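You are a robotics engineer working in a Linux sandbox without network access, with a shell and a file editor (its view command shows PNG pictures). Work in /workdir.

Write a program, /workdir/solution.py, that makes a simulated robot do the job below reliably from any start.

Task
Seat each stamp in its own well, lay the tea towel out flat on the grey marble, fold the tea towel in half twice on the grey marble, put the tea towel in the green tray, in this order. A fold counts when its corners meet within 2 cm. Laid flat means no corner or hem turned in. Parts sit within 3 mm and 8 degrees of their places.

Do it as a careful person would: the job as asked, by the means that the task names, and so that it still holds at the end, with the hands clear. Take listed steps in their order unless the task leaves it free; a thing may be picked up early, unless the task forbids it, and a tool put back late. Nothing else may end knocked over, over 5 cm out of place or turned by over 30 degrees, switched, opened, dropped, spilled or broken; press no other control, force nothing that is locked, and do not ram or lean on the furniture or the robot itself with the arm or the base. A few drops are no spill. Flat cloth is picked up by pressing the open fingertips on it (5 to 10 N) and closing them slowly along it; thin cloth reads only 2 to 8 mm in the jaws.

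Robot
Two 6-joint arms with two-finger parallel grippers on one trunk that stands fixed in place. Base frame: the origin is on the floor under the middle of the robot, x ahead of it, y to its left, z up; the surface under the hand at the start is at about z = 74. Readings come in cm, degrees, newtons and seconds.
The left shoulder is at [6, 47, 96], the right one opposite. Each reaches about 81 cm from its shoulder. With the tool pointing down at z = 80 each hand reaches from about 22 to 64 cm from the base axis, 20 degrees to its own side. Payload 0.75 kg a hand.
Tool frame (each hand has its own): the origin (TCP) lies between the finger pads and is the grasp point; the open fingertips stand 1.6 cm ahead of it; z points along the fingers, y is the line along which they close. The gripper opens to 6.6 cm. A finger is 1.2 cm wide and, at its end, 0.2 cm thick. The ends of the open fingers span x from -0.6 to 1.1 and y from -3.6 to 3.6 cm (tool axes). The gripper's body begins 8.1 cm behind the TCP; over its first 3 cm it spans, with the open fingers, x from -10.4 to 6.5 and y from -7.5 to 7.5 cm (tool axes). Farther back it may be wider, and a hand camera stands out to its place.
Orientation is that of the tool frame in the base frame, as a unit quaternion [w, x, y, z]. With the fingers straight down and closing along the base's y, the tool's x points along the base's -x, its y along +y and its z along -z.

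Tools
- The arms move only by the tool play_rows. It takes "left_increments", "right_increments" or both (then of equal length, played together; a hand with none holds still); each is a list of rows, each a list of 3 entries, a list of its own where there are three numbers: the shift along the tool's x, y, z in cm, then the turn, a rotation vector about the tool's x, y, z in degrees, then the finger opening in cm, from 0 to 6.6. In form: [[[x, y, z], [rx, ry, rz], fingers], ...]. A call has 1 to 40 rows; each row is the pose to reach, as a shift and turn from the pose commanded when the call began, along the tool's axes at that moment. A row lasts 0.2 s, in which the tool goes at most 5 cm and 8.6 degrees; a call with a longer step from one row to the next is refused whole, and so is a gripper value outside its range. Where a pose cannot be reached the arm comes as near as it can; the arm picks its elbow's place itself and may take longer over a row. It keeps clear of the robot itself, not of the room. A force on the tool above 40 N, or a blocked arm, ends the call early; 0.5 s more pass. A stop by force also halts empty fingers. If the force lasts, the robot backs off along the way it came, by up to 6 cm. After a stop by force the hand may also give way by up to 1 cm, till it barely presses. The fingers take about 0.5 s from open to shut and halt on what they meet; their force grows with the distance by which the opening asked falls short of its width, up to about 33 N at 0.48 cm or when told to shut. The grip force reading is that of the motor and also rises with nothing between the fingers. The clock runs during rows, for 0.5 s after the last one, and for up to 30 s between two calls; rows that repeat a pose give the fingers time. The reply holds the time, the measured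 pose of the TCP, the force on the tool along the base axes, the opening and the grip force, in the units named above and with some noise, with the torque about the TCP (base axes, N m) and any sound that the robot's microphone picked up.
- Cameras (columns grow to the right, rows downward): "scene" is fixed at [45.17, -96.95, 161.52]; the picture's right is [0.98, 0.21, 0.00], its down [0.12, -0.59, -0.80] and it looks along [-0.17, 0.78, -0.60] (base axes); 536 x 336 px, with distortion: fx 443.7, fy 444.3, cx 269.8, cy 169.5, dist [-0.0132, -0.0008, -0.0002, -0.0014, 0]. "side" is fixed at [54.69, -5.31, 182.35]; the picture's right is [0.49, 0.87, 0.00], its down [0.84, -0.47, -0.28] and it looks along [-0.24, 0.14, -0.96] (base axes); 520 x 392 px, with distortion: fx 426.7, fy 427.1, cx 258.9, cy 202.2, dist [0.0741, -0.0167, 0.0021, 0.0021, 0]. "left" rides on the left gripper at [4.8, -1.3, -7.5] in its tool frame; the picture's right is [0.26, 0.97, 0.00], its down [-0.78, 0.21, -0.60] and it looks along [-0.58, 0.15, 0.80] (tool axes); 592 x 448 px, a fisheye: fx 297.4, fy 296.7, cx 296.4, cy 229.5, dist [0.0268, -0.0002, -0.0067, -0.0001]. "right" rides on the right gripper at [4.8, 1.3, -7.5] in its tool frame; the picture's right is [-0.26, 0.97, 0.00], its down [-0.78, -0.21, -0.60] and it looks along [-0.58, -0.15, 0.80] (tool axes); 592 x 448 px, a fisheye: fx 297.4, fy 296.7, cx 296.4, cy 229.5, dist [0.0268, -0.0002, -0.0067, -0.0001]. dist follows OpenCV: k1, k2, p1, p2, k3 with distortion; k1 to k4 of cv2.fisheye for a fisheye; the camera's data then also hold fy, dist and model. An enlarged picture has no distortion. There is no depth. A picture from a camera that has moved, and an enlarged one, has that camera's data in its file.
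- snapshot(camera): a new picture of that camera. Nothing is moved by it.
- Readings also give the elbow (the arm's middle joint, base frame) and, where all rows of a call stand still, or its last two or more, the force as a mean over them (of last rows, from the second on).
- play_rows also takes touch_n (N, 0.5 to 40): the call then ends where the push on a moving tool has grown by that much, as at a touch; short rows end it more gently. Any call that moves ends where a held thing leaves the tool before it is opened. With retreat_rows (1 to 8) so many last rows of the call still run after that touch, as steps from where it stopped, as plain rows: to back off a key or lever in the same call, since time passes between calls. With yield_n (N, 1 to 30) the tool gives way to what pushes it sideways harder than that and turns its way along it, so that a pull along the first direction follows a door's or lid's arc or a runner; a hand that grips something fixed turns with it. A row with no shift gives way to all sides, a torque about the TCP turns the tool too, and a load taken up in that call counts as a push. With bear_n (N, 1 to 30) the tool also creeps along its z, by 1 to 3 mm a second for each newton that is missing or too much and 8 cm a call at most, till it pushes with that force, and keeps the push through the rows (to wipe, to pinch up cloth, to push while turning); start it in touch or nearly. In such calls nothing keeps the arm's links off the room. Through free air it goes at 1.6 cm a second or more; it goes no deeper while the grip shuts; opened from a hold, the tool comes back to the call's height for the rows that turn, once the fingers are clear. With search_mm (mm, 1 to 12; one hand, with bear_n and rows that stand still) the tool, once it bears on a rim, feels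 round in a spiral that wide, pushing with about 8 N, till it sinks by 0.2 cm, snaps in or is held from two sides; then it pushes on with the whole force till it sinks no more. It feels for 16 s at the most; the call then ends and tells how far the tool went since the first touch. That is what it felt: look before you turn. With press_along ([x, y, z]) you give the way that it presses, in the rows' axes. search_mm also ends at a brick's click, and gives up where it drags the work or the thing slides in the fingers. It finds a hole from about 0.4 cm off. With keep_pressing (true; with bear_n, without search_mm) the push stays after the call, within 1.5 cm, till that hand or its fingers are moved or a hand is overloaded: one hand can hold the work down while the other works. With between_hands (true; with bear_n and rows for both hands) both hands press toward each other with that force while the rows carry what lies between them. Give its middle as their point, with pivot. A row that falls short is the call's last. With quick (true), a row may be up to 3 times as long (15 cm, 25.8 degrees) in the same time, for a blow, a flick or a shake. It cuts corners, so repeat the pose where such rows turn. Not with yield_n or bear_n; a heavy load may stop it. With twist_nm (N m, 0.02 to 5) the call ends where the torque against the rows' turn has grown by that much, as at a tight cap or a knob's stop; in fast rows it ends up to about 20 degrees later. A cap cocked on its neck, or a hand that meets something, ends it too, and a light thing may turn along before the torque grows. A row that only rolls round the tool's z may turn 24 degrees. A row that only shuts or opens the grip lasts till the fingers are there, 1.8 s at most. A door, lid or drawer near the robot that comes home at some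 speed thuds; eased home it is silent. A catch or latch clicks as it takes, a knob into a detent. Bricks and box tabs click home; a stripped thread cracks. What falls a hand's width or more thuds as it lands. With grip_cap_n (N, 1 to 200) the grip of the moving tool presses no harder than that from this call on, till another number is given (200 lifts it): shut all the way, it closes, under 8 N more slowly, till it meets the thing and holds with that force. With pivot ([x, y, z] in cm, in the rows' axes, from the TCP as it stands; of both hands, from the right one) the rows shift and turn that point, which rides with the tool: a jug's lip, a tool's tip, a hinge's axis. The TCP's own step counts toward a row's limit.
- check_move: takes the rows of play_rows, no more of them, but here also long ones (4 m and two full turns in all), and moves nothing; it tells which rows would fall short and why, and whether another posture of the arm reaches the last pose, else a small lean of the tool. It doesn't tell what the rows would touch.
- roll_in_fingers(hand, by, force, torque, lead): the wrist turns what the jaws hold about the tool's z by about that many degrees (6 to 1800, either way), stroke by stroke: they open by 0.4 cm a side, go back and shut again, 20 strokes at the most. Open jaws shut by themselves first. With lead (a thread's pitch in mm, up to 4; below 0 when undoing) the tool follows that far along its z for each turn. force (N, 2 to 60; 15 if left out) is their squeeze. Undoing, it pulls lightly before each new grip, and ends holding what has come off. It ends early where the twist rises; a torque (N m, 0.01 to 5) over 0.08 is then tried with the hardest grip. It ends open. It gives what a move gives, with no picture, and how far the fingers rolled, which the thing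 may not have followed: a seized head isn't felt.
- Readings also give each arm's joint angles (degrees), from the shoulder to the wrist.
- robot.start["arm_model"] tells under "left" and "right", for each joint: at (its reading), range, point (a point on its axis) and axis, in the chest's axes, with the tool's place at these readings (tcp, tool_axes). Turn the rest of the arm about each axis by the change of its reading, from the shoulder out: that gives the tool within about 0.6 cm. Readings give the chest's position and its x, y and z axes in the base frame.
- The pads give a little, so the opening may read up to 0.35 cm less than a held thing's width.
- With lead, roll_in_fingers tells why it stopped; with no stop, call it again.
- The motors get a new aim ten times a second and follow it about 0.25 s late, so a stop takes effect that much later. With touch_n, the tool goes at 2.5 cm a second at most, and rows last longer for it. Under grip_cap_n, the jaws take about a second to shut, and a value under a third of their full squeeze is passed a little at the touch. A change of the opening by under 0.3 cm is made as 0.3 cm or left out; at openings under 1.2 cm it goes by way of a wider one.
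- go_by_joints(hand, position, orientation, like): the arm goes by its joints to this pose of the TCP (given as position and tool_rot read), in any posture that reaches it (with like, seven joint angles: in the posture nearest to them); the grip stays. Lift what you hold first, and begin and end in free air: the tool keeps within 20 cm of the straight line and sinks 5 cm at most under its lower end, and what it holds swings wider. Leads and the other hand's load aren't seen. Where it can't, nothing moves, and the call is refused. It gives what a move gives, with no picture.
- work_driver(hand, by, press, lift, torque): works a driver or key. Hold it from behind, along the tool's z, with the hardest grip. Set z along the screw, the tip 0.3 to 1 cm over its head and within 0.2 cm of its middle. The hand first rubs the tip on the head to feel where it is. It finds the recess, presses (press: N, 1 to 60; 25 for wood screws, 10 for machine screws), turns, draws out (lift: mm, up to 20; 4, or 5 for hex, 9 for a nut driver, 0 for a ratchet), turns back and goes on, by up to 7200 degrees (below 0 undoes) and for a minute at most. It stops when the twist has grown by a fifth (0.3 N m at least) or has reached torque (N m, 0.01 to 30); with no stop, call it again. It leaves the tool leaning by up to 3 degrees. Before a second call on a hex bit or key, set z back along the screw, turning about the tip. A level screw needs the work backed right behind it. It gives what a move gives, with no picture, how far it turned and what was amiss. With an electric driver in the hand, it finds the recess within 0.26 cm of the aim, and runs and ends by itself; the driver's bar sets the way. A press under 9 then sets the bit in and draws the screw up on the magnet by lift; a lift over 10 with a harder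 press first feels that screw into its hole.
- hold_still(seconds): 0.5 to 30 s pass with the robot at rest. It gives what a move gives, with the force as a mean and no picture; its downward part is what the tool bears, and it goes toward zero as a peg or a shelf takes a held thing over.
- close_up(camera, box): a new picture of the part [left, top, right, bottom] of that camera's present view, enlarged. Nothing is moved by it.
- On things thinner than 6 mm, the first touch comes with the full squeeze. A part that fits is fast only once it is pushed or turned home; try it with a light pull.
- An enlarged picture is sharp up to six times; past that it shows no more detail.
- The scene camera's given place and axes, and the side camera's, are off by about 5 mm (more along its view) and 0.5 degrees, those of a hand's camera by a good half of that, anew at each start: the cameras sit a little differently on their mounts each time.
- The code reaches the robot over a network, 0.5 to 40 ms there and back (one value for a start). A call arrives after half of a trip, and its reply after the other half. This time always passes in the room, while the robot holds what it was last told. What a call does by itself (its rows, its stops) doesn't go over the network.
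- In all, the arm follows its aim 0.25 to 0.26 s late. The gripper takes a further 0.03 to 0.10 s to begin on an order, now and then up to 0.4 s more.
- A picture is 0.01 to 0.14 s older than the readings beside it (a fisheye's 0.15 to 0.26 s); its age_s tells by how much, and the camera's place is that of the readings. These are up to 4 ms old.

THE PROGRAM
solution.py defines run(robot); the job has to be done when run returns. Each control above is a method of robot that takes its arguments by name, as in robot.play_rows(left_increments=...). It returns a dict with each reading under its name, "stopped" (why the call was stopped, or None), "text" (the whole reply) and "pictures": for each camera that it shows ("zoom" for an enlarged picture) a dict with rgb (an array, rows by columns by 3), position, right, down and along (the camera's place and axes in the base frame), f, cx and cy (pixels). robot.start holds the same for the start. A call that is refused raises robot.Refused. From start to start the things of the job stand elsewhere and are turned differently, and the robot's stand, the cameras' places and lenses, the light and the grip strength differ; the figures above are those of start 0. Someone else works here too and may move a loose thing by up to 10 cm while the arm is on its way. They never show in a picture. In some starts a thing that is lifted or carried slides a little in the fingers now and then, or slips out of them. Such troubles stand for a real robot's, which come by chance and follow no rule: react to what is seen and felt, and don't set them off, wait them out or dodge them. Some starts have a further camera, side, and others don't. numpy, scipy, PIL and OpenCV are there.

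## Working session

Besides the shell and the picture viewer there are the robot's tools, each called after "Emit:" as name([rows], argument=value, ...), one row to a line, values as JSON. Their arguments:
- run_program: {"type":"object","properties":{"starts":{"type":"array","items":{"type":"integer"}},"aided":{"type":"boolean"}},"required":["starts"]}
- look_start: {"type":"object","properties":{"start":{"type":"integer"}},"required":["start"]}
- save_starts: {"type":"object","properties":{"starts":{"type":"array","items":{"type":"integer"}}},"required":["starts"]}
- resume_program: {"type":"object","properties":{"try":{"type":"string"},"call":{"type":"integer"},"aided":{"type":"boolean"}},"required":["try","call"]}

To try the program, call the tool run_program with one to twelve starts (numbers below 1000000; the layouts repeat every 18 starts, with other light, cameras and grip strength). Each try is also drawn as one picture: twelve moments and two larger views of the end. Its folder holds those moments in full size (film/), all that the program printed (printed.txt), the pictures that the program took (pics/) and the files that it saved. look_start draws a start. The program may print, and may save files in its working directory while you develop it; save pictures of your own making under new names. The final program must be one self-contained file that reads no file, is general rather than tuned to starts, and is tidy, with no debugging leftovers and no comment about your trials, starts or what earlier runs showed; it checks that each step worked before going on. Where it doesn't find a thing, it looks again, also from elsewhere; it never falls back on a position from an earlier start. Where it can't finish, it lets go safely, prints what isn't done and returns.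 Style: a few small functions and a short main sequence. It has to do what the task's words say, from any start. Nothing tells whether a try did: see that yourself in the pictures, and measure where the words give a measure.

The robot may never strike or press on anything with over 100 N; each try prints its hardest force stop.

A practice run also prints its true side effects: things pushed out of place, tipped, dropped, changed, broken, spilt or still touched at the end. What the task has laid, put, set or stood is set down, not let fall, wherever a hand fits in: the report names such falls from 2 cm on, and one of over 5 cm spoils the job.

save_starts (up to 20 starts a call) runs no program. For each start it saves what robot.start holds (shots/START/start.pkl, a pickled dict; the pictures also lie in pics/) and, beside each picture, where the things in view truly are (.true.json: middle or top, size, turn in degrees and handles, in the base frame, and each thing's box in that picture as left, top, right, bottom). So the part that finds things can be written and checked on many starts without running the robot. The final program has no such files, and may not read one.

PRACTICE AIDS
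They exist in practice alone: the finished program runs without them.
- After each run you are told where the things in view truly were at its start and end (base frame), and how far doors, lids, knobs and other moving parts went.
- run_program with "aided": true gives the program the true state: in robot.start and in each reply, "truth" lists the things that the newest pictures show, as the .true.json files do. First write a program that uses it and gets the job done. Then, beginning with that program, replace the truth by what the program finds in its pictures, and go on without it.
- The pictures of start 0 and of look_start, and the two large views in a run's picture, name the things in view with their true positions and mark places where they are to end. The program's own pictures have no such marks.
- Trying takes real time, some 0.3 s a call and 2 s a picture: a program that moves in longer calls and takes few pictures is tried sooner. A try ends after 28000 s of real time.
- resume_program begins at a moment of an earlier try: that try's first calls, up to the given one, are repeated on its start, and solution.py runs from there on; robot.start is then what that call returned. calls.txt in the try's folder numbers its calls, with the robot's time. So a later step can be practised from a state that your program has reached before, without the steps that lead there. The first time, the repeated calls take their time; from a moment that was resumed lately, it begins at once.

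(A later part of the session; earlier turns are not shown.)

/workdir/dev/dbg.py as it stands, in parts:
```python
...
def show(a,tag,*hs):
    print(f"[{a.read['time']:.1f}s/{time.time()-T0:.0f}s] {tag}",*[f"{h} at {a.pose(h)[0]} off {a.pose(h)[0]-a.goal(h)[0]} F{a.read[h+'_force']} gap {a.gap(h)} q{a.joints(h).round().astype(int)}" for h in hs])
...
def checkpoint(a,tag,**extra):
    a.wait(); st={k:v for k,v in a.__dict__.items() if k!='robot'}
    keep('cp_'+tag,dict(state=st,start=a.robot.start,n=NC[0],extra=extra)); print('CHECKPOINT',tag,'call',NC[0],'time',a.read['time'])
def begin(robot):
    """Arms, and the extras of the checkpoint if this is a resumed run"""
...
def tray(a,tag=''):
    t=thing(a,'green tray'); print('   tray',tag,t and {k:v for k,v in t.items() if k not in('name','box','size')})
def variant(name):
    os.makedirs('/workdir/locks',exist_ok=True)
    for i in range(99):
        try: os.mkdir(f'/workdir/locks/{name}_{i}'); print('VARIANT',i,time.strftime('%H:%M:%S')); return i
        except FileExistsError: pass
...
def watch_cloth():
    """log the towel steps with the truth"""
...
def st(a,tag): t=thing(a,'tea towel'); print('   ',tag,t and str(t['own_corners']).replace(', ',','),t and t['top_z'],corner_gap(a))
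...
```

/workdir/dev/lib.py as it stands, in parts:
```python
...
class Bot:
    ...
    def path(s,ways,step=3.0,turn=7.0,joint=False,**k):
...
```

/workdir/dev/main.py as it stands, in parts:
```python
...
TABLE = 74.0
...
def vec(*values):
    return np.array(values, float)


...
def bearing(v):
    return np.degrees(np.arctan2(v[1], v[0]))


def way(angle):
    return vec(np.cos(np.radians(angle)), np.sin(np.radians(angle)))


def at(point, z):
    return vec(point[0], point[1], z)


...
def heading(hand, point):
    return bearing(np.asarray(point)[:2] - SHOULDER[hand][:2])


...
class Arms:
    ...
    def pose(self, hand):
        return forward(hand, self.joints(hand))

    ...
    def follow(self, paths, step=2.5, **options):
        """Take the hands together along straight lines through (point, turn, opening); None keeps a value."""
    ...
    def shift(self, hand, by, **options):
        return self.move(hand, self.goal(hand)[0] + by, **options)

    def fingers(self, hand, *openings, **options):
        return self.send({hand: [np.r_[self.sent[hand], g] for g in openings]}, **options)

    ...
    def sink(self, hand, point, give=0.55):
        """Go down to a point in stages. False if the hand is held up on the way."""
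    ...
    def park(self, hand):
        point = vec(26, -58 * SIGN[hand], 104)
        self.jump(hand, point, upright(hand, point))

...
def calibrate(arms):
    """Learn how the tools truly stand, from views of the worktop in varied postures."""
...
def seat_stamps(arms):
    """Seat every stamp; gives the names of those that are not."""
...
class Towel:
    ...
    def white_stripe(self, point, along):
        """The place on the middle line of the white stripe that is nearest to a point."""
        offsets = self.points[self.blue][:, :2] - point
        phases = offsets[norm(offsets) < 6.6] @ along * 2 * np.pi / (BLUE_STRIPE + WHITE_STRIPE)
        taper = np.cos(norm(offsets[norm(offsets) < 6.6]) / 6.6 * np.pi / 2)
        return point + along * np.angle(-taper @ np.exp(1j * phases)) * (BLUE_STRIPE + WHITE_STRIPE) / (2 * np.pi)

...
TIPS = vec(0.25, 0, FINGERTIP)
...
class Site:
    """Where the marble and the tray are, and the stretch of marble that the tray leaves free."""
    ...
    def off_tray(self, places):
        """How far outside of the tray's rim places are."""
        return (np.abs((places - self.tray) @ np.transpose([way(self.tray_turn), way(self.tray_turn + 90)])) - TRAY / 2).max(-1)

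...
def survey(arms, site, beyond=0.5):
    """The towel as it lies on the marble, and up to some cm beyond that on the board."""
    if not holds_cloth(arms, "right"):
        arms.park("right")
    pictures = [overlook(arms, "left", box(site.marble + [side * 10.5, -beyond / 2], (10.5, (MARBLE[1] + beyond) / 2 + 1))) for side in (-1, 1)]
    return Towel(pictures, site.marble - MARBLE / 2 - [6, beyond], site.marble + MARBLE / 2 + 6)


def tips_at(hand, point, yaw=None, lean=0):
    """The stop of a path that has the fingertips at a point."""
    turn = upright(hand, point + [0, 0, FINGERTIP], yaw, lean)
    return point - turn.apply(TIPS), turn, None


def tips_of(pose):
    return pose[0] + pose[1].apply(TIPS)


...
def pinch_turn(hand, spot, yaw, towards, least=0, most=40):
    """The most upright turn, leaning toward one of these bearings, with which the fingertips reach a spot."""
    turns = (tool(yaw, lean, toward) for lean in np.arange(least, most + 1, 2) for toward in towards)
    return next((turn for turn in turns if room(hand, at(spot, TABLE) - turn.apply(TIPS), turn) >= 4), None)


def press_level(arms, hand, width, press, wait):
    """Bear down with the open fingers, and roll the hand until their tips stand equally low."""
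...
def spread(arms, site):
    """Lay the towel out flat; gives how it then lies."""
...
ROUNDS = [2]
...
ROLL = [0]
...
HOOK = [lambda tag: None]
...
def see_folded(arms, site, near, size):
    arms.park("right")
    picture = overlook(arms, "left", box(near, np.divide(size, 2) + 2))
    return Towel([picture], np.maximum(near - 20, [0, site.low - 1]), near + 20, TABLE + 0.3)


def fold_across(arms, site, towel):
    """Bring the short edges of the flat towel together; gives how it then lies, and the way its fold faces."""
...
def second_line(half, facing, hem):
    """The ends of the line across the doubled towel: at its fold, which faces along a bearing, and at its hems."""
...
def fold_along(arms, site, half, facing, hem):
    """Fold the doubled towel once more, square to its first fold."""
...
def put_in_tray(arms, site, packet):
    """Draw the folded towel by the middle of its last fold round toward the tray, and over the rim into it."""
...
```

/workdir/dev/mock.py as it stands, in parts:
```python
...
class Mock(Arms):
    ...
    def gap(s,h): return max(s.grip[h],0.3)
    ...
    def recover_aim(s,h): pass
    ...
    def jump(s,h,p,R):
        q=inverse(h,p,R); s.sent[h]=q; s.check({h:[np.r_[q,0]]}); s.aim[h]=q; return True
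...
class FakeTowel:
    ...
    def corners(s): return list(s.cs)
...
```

```bash
cd /workdir; cat dev/src/c_stamps.py; cat dev/brief.py; cat dev/build.py; cat dev/ed.py
```

```text
def colour_spots(picture):
    """Name and place of each patch that has a stamp's colour and about its size."""
    eye = picture["position"]
    points = grid(eye - 35, eye + 35, RIM, 5)
    label = tints(redraw(picture, points))
    spots = []
    for index, name in enumerate(STAMPS):
        parts, count = ndimage.label(ndimage.binary_opening(label == index, np.ones((3, 3))))
        for part in range(1, count + 1):
            patch = points[parts == part]
            if 2.5 < len(patch) / 25 < 30 and np.ptp(patch, axis=0).max() < 9 and norm(patch.mean(0) - eye) < 1.7 * (eye[2] - RIM):
                spots.append((name, patch.mean(0)))
    return spots


def holder_among(spots):
    """The pose of the holder that puts most wells at spots of their colours; None unless five are."""
    best, most = None, 4.0
    for (one, here), (two, there) in itertools.combinations(spots, 2):
        if one != two:
            turn = bearing(there - here) - bearing(np.subtract(STAMPS[two][2], STAMPS[one][2]))
            holder = np.r_[here - rz(turn).apply(at(STAMPS[one][2], 0)), wrap(turn), 0, 0]
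            score = sum(max(0, 1 - (norm(place - well_place(holder, name)) / 2) ** 2) for name, place in spots)
            if score > most:
                best, most = holder, score
    return best


def around(point, reach, height=STAMP_HEIGHT):
    return point[:3] + list(itertools.product((-reach, reach), (-reach, reach), (0, height)))


# ---------------------------------------------------------------- seating the stamps

STAMP_HAND = "right"
GRASP_HEIGHT = 3.3
CARRY_HEIGHT = WELL_FLOOR + STAMP_HEIGHT + 0.9


def view_from_above(arms, hand, point, height, spin=0, near=None):
    """A picture in which the point shows clear of the fingers; enlarged to what is near it, if that is given."""
    yaw = heading(hand, point) + spin
    place = at(point[:2] + 1.5 * way(yaw), height)
    turn = upright(hand, place, yaw)
    if norm(arms.goal(hand)[0] - place) > 25:
        arms.jump(hand, place, turn)
    else:
        arms.follow({hand: [(at(arms.goal(hand)[0], max(arms.goal(hand)[0][2], 84)), None, None), (place, turn, None)]})
    return arms.look(hand, near)


def measure_holder(arms, holder, empty):
    """Pose of the holder from a close look at its empty wells; None if it is not about there."""
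    picture = view_from_above(arms, STAMP_HAND, holder, 93, 0, around(holder, 10, 0))
    for _ in range(3):
        holder, fit = see_wells(picture, holder, empty, (2, 2, 0.02, 10, 0.01, 0.01))
    return holder if fit > 0.5 else None


def find_holder(arms, empty, last=None):
    """Pose of the holder: where it last was, or else sought along the worktop."""
    holder = None if last is None else measure_holder(arms, last, empty)
    for y in (-22, -8, -36, 6):
        if holder is None:
            rough = holder_among(colour_spots(view_from_above(arms, STAMP_HAND, vec(43, y), 99, 60)))
            holder = None if rough is None else measure_holder(arms, rough, empty)
    if holder is None:
        raise Trouble("the stamp holder was not found")
    return holder


def loose_stamps(arms, holder, wanted):
    """Rough places of the stamps on and about the board, from as many views as it takes to see the wanted one."""
    board, places = holder[:3] - [13, 0, 0], {}
    for offset, spin in (((0, 0), 0), ((0, -7), 60), ((4, 10), -30), ((12, 0), 0), ((0, -14), 0), ((-3, 16), 0)):
        spots = colour_spots(view_from_above(arms, STAMP_HAND, board[:2] + offset, 99, spin))
        for name, place in sorted(spots, key=lambda spot: norm(spot[1] - board)):
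            if norm(place - well_place(holder, name)) > 2.5 and np.abs(place - board).max() < 21:
                places.setdefault(name, place)
        if wanted in places:
            break
    return places


def measure_stamp(arms, name, place):
    """Pose of a standing stamp from a close look."""
    for _ in range(2):
        guess = vec(*place[:2], BOARD, 0, 0, 0)
        picture = view_from_above(arms, STAMP_HAND, place, 85.5, 0, around(guess, 4))
        place, fit = see_stamp(picture, name, guess, (3, 3, 1, 30, 1, 1), any_turn=True)
        if fit > 0.5 and norm((place - guess)[:2]) < 1.5:
            if abs(place[2] - BOARD) < 0.45 and norm(place[4:]) < 4:
                place = see_stamp(picture, name, vec(*place[:2], BOARD, place[3], 0, 0), (1, 1, 0.01, 10, 0.01, 0.01))[0]
            return place
        if fit < 0.3:
            break
    raise Trouble(f"the {name} stamp was not seen standing where it was expected")


def grasp_turn(name, stamp, holder):
    """How to take the stamp so that the hand also reaches the well with the stamp lined up."""
    well, period = well_place(holder, name), STAMPS[name][1]
    twist = wrap(holder[3] - stamp[3], period)
    twists = (0, 30, -30) if period == 1 else (twist, twist - np.sign(twist) * period)
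    for lean, spin, twist in itertools.product((0, 10, 15, 20, 25, 30), (0, 25, -25, 50, -50), twists):
        placing = tool(heading(STAMP_HAND, well) + spin, lean)
        taking = rz(-twist) * placing
        poses = [(at(place, z), turn) for place, turn in ((stamp, taking), (well, placing)) for z in (78, 85)]
        if all(room(STAMP_HAND, *pose) > 6 and inverse(STAMP_HAND, *pose)[4] > 15 for pose in poses):
            return taking, twist
    raise Trouble(f"the {name} stamp is out of reach")


def take_stamp(arms, name, stamp, turn):
    """Grip the knob and lift the stamp clear of the others; gives the tool's pose at the grip."""
    hand, knob = STAMP_HAND, stamp[:3] + [0, 0, GRASP_HEIGHT]
    arms.follow({hand: [(knob + [0, 0, 5], turn, 3.8), (knob + [0, 0, 3.2], None, None)]})
    if not arms.sink(hand, knob):
        raise Trouble(f"the fingers met something over the {name} stamp")
    arms.fingers(hand, 3.0, 2.4, 0, 0)
    grasp = arms.pose(hand)
    if abs(arms.gap(hand) - 2 * KNOB) > 0.5 or not arms.move(hand, at(knob, CARRY_HEIGHT + GRASP_HEIGHT), step=1.5):
        raise Trouble(f"the {name} stamp did not stay in the fingers")
    return grasp


def ridden(pose, old, new):
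    """Pose of a thing after the tool that holds it has gone from one pose to another."""
    turn = new[1] * old[1].inv()
    whole = turn * Rot.from_rotvec(np.radians([pose[4], pose[5], 0])) * rz(pose[3])
    up = whole.apply([0, 0, 1])
    tilt = np.arccos(np.clip(up[2], -1, 1)) * unit([-up[1], up[0], 0])
    spin = bearing((Rot.from_rotvec(-tilt) * whole).apply([1, 0, 0]))
    return np.r_[new[0] + turn.apply(pose[:3] - old[0]), spin, np.degrees(tilt[:2])]


def tool_for(pose, held, point, spin):
    """Pose of the tool that stands a thing, seen at a pose with the tool at held, upright at a point."""
    turn = rz(spin) * Rot.from_rotvec(-np.radians([pose[4], pose[5], 0]))
    return point + turn.apply(held[0] - pose[:3]), turn * held[1]


def inspect_held(arms, name, stamp, held, twist, well):
    """Carry the stamp to where it hides its well from the camera, and see how it sits in the fingers."""
    hand = STAMP_HAND
    point, turn = tool_for(stamp, held, at(well, CARRY_HEIGHT), twist)
    sight = carried(arms.camera(hand), arms.pose(hand), (point, turn))["position"] - at(well, CARRY_HEIGHT)
    point = point + at(sight, 0) * (CARRY_HEIGHT - WELL_FLOOR) / sight[2]
    arms.follow({hand: [(at(arms.goal(hand)[0], point[2]), None, None), (point, turn, None)]}, step=2)
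    arms.wait()
    guess, held = ridden(stamp, held, arms.pose(hand)), arms.pose(hand)
    if arms.gap(hand) < KNOB:
        raise Trouble(f"the {name} stamp slipped out of the fingers")
    return (*see_stamp(arms.look(hand, around(guess, 3.2)), name, guess, (1, 1, 0.2, 10, 0.5, 0.5), fingers=held), held)


def press_home(arms, seat, turn):
    """Lower the held stamp until the tool is at seat. False if it meets something above that."""
    hand, hover = STAMP_HAND, seat + [0, 0, RIM - WELL_FLOOR + 0.35]
    arms.move(hand, seat + [0, 0, 4.5], turn)
    if arms.sink(hand, hover) and arms.lower_onto(hand, hover, turn):
        arms.shift(hand, seat - hover - [0, 0, 0.25], step=0.3)
    return arms.pose(hand)[0][2] < seat[2] + 0.45 and arms.gap(hand) > KNOB


def let_go_stamp(arms):
    arms.fingers(STAMP_HAND, 2.4, 3.2, 3.2)
    arms.shift(STAMP_HAND, vec(0, 0, 5), step=1.5)
    arms.fingers(STAMP_HAND, OPEN)


def seat_stamp(arms, name, stamp, holder, spare):
    """Put a stamp into its well; if it will not go in, stand it at the spare place."""
    hand, well = STAMP_HAND, well_place(holder, name)
    turn, twist = grasp_turn(name, stamp, holder)
    taken = held = take_stamp(arms, name, stamp, turn)
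    for _ in range(2):
        stamp, fit, held = inspect_held(arms, name, stamp, held, twist, well)
        twist = wrap(holder[3] - stamp[3], STAMPS[name][1])
        if fit > 0.5 and press_home(arms, *tool_for(stamp, held, at(well, WELL_FLOOR), twist)):
            return let_go_stamp(arms)
    point = at(spare, BOARD + GRASP_HEIGHT)
    arms.follow({hand: [(at(arms.goal(hand)[0], held[0][2]), None, None), (at(point, held[0][2]), taken[1], None),
                        (point + [0, 0, 3], None, None)]})
    arms.sink(hand, point - [0, 0, 0.3])
    raise Trouble(f"the {name} stamp did not go into its well")


def is_seated(arms, name, holder):
    guess = np.r_[at(well_place(holder, name), WELL_FLOOR), holder[3:]]
    picture = view_from_above(arms, STAMP_HAND, guess, 86, 0, around(guess, 3.5))
    stamp, fit = see_stamp(picture, name, guess, (1, 1, 1, 10, 1, 1), sunk=True)
    return fit > 0.5 and norm((stamp - guess)[:2]) < 0.45 and stamp[2] < WELL_FLOOR + 0.5 and norm(stamp[4:]) < 6


def seat_stamps(arms):
    """Seat every stamp; gives the names of those that are not."""
    todo, places, first, holder = list(STAMPS), {}, {}, None
    for name in list(STAMPS) * 4:
        if name not in todo:
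            continue
        holder = find_holder(arms, todo, holder)
        try:
            if name not in places:
                places = {**places, **loose_stamps(arms, holder, name)}
            stamp = measure_stamp(arms, name, places.pop(name, well_place(holder, name)))
            seat_stamp(arms, name, stamp, holder, first.setdefault(name, stamp))
            if is_seated(arms, name, holder):
                todo.remove(name)
        except Trouble as trouble:
            print(f"{trouble}; looking again")
            let_go_stamp(arms)
            holder = None
    return todo
"""condensed log: python3 dev/brief.py runs/052_start3 ..."""
import sys,re,ast,numpy as np
for d in sys.argv[1:]:
    out=[]
    for l in open(d+'/log.txt'):
        l=l.strip(); m=re.match(r'\[(\d+)s(/\d+)?\] (\w+)(.*)',l)
        cs=re.search(r'(\[\[.*?\]\]) ([\d.]+) top ([\d.]+)',l)
        if not m:
            if l.startswith(('CHECK','site','VARIANT')): continue
            out.append('\n  !'+l[:110]+'\n '); continue
        t,_,n,r=m.groups()
        if 'raised' in r: continue
        if n=='pinch':
            g=re.search(r'(\w+) spot \[(.*?)\].*lean (\d+) w ([\d.]+) gap ([\d.]+) roll \S+ ?(nearest (c\d) ([\d.]+))?',r); out.append(f"{g[1][0].upper()}:{g[7]}@{g[8]}/w{g[4]}/l{g[3]}")
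        elif n=='lift': out.append(('ok' if 'True' in r else 'MISS')+re.search(r'\[[\d., ]+\]',r)[0]+';')
        elif n=='take_corner': out.append('none;' if 'None' in r else r.split('(')[-1].replace('np.float64(','').replace(')','').replace(' ','')+';')
        elif n=='trail': out.append('trail')
        elif n=='take_long_edge': out.append('EDGE'+r)
        elif n in('slide','tug','pull_off_tray'): out.append(n)
        elif n=='see_folded': out.append(f"\n  {t}s FOLDED "+r[r.index('sides'):r.index('[[')]+r[r.index('MAX'):] if 'MAX' in r else r)
        elif n=='stretch': out.append('span'+r.split()[0]+';')
        elif n=='survey': out.append(f"\n  {t}s SURVEY {cs[2] if cs else ''} mis"+re.search(r'misfit ([\d.]+ [\d.]+)',r)[1]+' z'+(str([round(c[2]-74.1,1) for c in ast.literal_eval(cs[1])]).replace(' ','') if cs else '')+' |')
        elif n=='see_packet': out.append(f"\n  {t}s PACKET "+r[r.index('misfit'):][:170])
    print(d,' '.join(out),'END',t,_)
import glob
open('/workdir/dev/main.py','w').write('\n\n'.join(open(f).read() for f in sorted(glob.glob('/workdir/dev/src/*.py'))))
def sub(f,a,b):
    s=open(f).read(); assert s.count(a)==1,(f,a,s.count(a)); open(f,'w').write(s.replace(a,b))
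def between(f,a,b,new):
    s=open(f).read(); i=s.index(a); j=s.index(b,i) if b else len(s); open(f,'w').write(s[:i]+new+s[j:])
A,B,C,D,E,F,G=['dev/src/'+n+'.py' for n in('a_core','b_stampsee','c_stamps','d_clothsee','e_cloth','f_fold','g_run')]
```

```bash
cd /workdir
cat > solution.py <<'EOF'
import sys; sys.path.insert(0,'/workdir/dev')
from dbg import *
def trials(a,half,facing,hem,v):
    far,near=main.second_line(half,facing,hem); hand='right'; yaw=bearing(far-near); side=way(yaw+90); width=6.4
    turn=pinch_turn(hand,near,yaw,[yaw],8)
    a.jump(hand,*tips_at(hand,at(near-1.5*way(yaw),TABLE+9),yaw,12)[:2])
    plan=[(None,7,0),(0,7,0),(-0.6,7,0),(0.6,7,0),(0,4,0),(0,7,1),(0,11,0),(-1.2,7,0),(0,4,1),(0,7,2)]
    k=(v//2*3)%len(plan); plan=plan[k:]+plan[:k]
    for roll,force,slow in plan:
        point=at(near-0.3*way(heading(hand,near)),TABLE+1.1)-turn.apply(TIPS)
        a.follow({hand:[(point+[0,0,3.4],turn,width)]}); a.sink(hand,point,1.8)
        press=dict(bear_n=force,press_along=turn.inv().apply([0,0,-1]).tolist())
        if roll is None: a.fingers(hand,*[width]*7,**press)
        else: main.ROLL[0]=roll; main.press_level(a,hand,width,press,7); main.ROLL[0]=0
        c0=corners(a); p0=tips_of(a.pose(hand)); r0=np.degrees(a.pose(hand)[1].apply([0,1,0])[2]); F=a.read[hand+'_force']; M=a.read[hand+'_torque']
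        a.fingers(hand,*([4.3,2.6,2.6],list(np.linspace(6,2.6,10)),[2.6,2.6])[slow],**press)
        c1=corners(a); p1=tips_of(a.pose(hand)); r1=np.degrees(a.pose(hand)[1].apply([0,1,0])[2]); g=a.gap(hand)
        a.fingers(hand,*([4.3,6.4,6.4],list(np.linspace(3,6.4,10)),[6.4,6.4])[slow],**press)
        a.shift(hand,vec(0,0,4),step=1.2); a.recover_aim(hand); c2=corners(a)
        if c0 is None or c1 is None or c2 is None: print('TRIAL unseen'); continue
        s=(c0[:,:2]-near)@side; order=sorted(range(4),key=lambda i:(s[i]<0,-c0[i,2]))
        d=lambda c:(-np.sign(s)*((c-c0)[:,:2]@side))[order].round(2)
        print('TRIAL roll',roll,'F',force,'slow',slow,'| r %.2f>%.2f gap %.2f z %.2f>%.2f side %.2f'%(r0,r1,g,p0[2]-74,p1[2]-74,(p1-p0)[:2]@side),'F',F,'M',M,'order',order,'draw',d(c1),'rest',d(c2),'at',np.abs(s[order]).round(1))
    a.shift(hand,vec(0,0,8))
def run(robot):
    a,cp=begin(robot); watch_cloth(); v=variant('r077')
    main.HOOK[0]=lambda tag:(show(a,tag,'left'),st(a,tag))
    main.ROUNDS[0]=2
    g=main.middle_line
    main.middle_line=lambda *k:(lambda r:(print('     middle line',r),r)[1])(g(*k))
    try:
        main.calibrate(a); site=main.Site(a); print('site',site.marble,site.tray,site.middle); t0=0
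        if site.marble[1]>20 or site.off_tray(main.survey(a,site).places).min()<-0.5 and abs(site.marble[1]-15)<3:
            a.park('left'); t=a.read['time']; print('unseated',main.seat_stamps(a)); t0=a.read['time']-t; checkpoint(a,'stamps',site=site)
        towel=main.spread(a,site); checkpoint(a,'flat',site=site,seen=towel)
        if a.read['time']>560: return
        half,facing,hem=main.fold_across(a,site,towel); checkpoint(a,'half',site=site,seen=half,facing=facing,hem=hem)
        if v%2 and facing==0 and a.read['time']<420:
            trials(a,half,facing,hem,v); half=main.see_folded(a,site,half.places.mean(0),(22,30.2))
        packet=main.fold_along(a,site,half,facing,hem); checkpoint(a,'packet',site=site,seen=packet)
        main.put_in_tray(a,site,packet); st(a,'end'); tray(a)
    except (Trouble,robot.Refused) as e:
        print('FAILED',repr(e))
    except Exception:
        import traceback; print(traceback.format_exc())
EOF
python3 dev/build.py; python3 -c "
import ast;ast.parse(open('/workdir/solution.py').read())"; sed -n 1,60p dev/mock.py
```

```text
"""kinematic dry run of the cloth motions"""
import sys; sys.path.insert(0,'/workdir/dev')
import main,pickle
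from main import *
np.set_printoptions(precision=1,suppress=True,linewidth=200)
def keepout(h,p):
    z=p[2]
    need=np.interp(z,[76,80,83,86],[25.3,24.2,22.6,12])
    if h=='left' and p[1]>=36: need=max(need,np.interp(z,[80,86,89,95],[27,22,20,12]))
    return need-p[0]
class Mock(Arms):
    def __init__(s):
        s.grip={h:OPEN for h in HANDS}; s.aim={}; s.sent={}; s.error={h:np.zeros(12) for h in HANDS}; s.sense={h:np.zeros(6) for h in HANDS}; s.read={}; s.moving=False; s.rows=0
        for h in HANDS: p=vec(26,-58*SIGN[h],104); s.aim[h]=s.sent[h]=inverse(h,p,upright(h,p))
    def joints(s,h): return s.aim[h]
    def motor_pose(s,h): return forward(h,s.sent[h])
    def gap(s,h): return max(s.grip[h],0.3)
    def command(s,h,q,b): return q
    def forget_aim(s,h): pass
    def recover_aim(s,h): pass
    def wait(s,*a): pass
    def check(s,rows):
        who=[f.f_code.co_name for f in (sys._getframe(k) for k in range(2,6) if k<len(__import__('inspect').stack())) if f.f_code.co_name not in('follow','carry','move','shift','<module>','<genexpr>')][:2]
        for h,R in rows.items():
            Q=np.vstack([s.sent[h],np.array(R)[:,:6]]); rm=np.minimum(Q-LIMITS[:,0],LIMITS[:,1]-Q); P=[forward(h,q) for q in Q]
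            k,j=np.unravel_index(rm.argmin(),rm.shape)
            if rm.min()<2: print('   LIMIT',who,h,'joint',j+1,round(rm.min(),1),P[k][0])
            ko=[keepout(h,p) for p,_ in P]
            if max(ko)>0: print('   KEEPOUT',who,h,round(max(ko),1),P[np.argmax(ko)][0])
            if len(R)>1 and np.abs(np.diff(Q,axis=0)).max()>40: k=np.abs(np.diff(Q,axis=0)).max(1).argmax(); print('   FLIP',who,h,Q[k],Q[k+1],P[k][0])
            o=OTHER[h]; PO=[forward(o,q) for q in np.array(rows[o])[:,:6]] if o in rows else [forward(o,s.sent[o])]*len(R)
            d=min(norm((p-R_.apply([0,0,10]))-(po-Ro.apply([0,0,10]))) for (p,R_),(po,Ro) in zip(P[1:],PO))
            if d<19 and h=='left': print('   NEAR',who,round(d,1))
            lean=max(np.degrees(np.arccos(min(1,-R_.apply([0,0,1])[2]))) for _,R_ in P)
            if lean>78: print('   lean',who,h,round(lean))
    def send(s,rows,**k):
        s.check(rows); s.rows+=max(map(len,rows.values()))
        for h in rows: s.sent[h],s.grip[h]=rows[h][-1][:6],rows[h][-1][6]
        return True
    def jump(s,h,p,R):
        q=inverse(h,p,R); s.sent[h]=q; s.check({h:[np.r_[q,0]]}); s.aim[h]=q; return True
    def look(s,*a): return None
def site_for(yc,turn=0):
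    s=Site.__new__(Site); s.marble=vec(41,yc); s.tray=vec(40,yc+32.5); s.tray_turn=turn; s.edge=20; s.low=yc-25; s.middle=yc-1.7; return s
class FakeTowel:
    def __init__(s,mid,size,ang=0,cs=()): s.mid,s.size,s.ang,s.cs=mid,vec(*size),ang,cs; s.places=s.outline=box(mid,s.size/2)[:,:2]
    def corners(s): return list(s.cs)
    def frame(s,f=90): return s.mid,s.size,way(f),way(f-90)
    def white_hem(s,c): return 1
    def hem_end(s): return 1
    def white_stripe(s,p,a): return p
    def stripe_way(s,p,r,w=0): return unit(r)
    def end_of(s,p,o): return p+o*(np.max((s.places-p)@o))
    def quadrilateral(s,f=90):
        a,c=way(f)*s.size.max()/2,way(f-90)*s.size.min()/2; return np.array([s.mid+a+c,s.mid-a+c,s.mid-a-c,s.mid+a-c])
def C(p,ang,sense): return Corner(0.9,vec(*p),way(ang),way(ang+90*sense),sense)
NEXT=[]
def take_corner(arms,site,hand,near,reach,suits=lambda c:True,grip=long_hem_grip):
    c=NEXT.pop(0)
    if c is None: view_from_above(arms,hand,near,89+reach/2); return None
```

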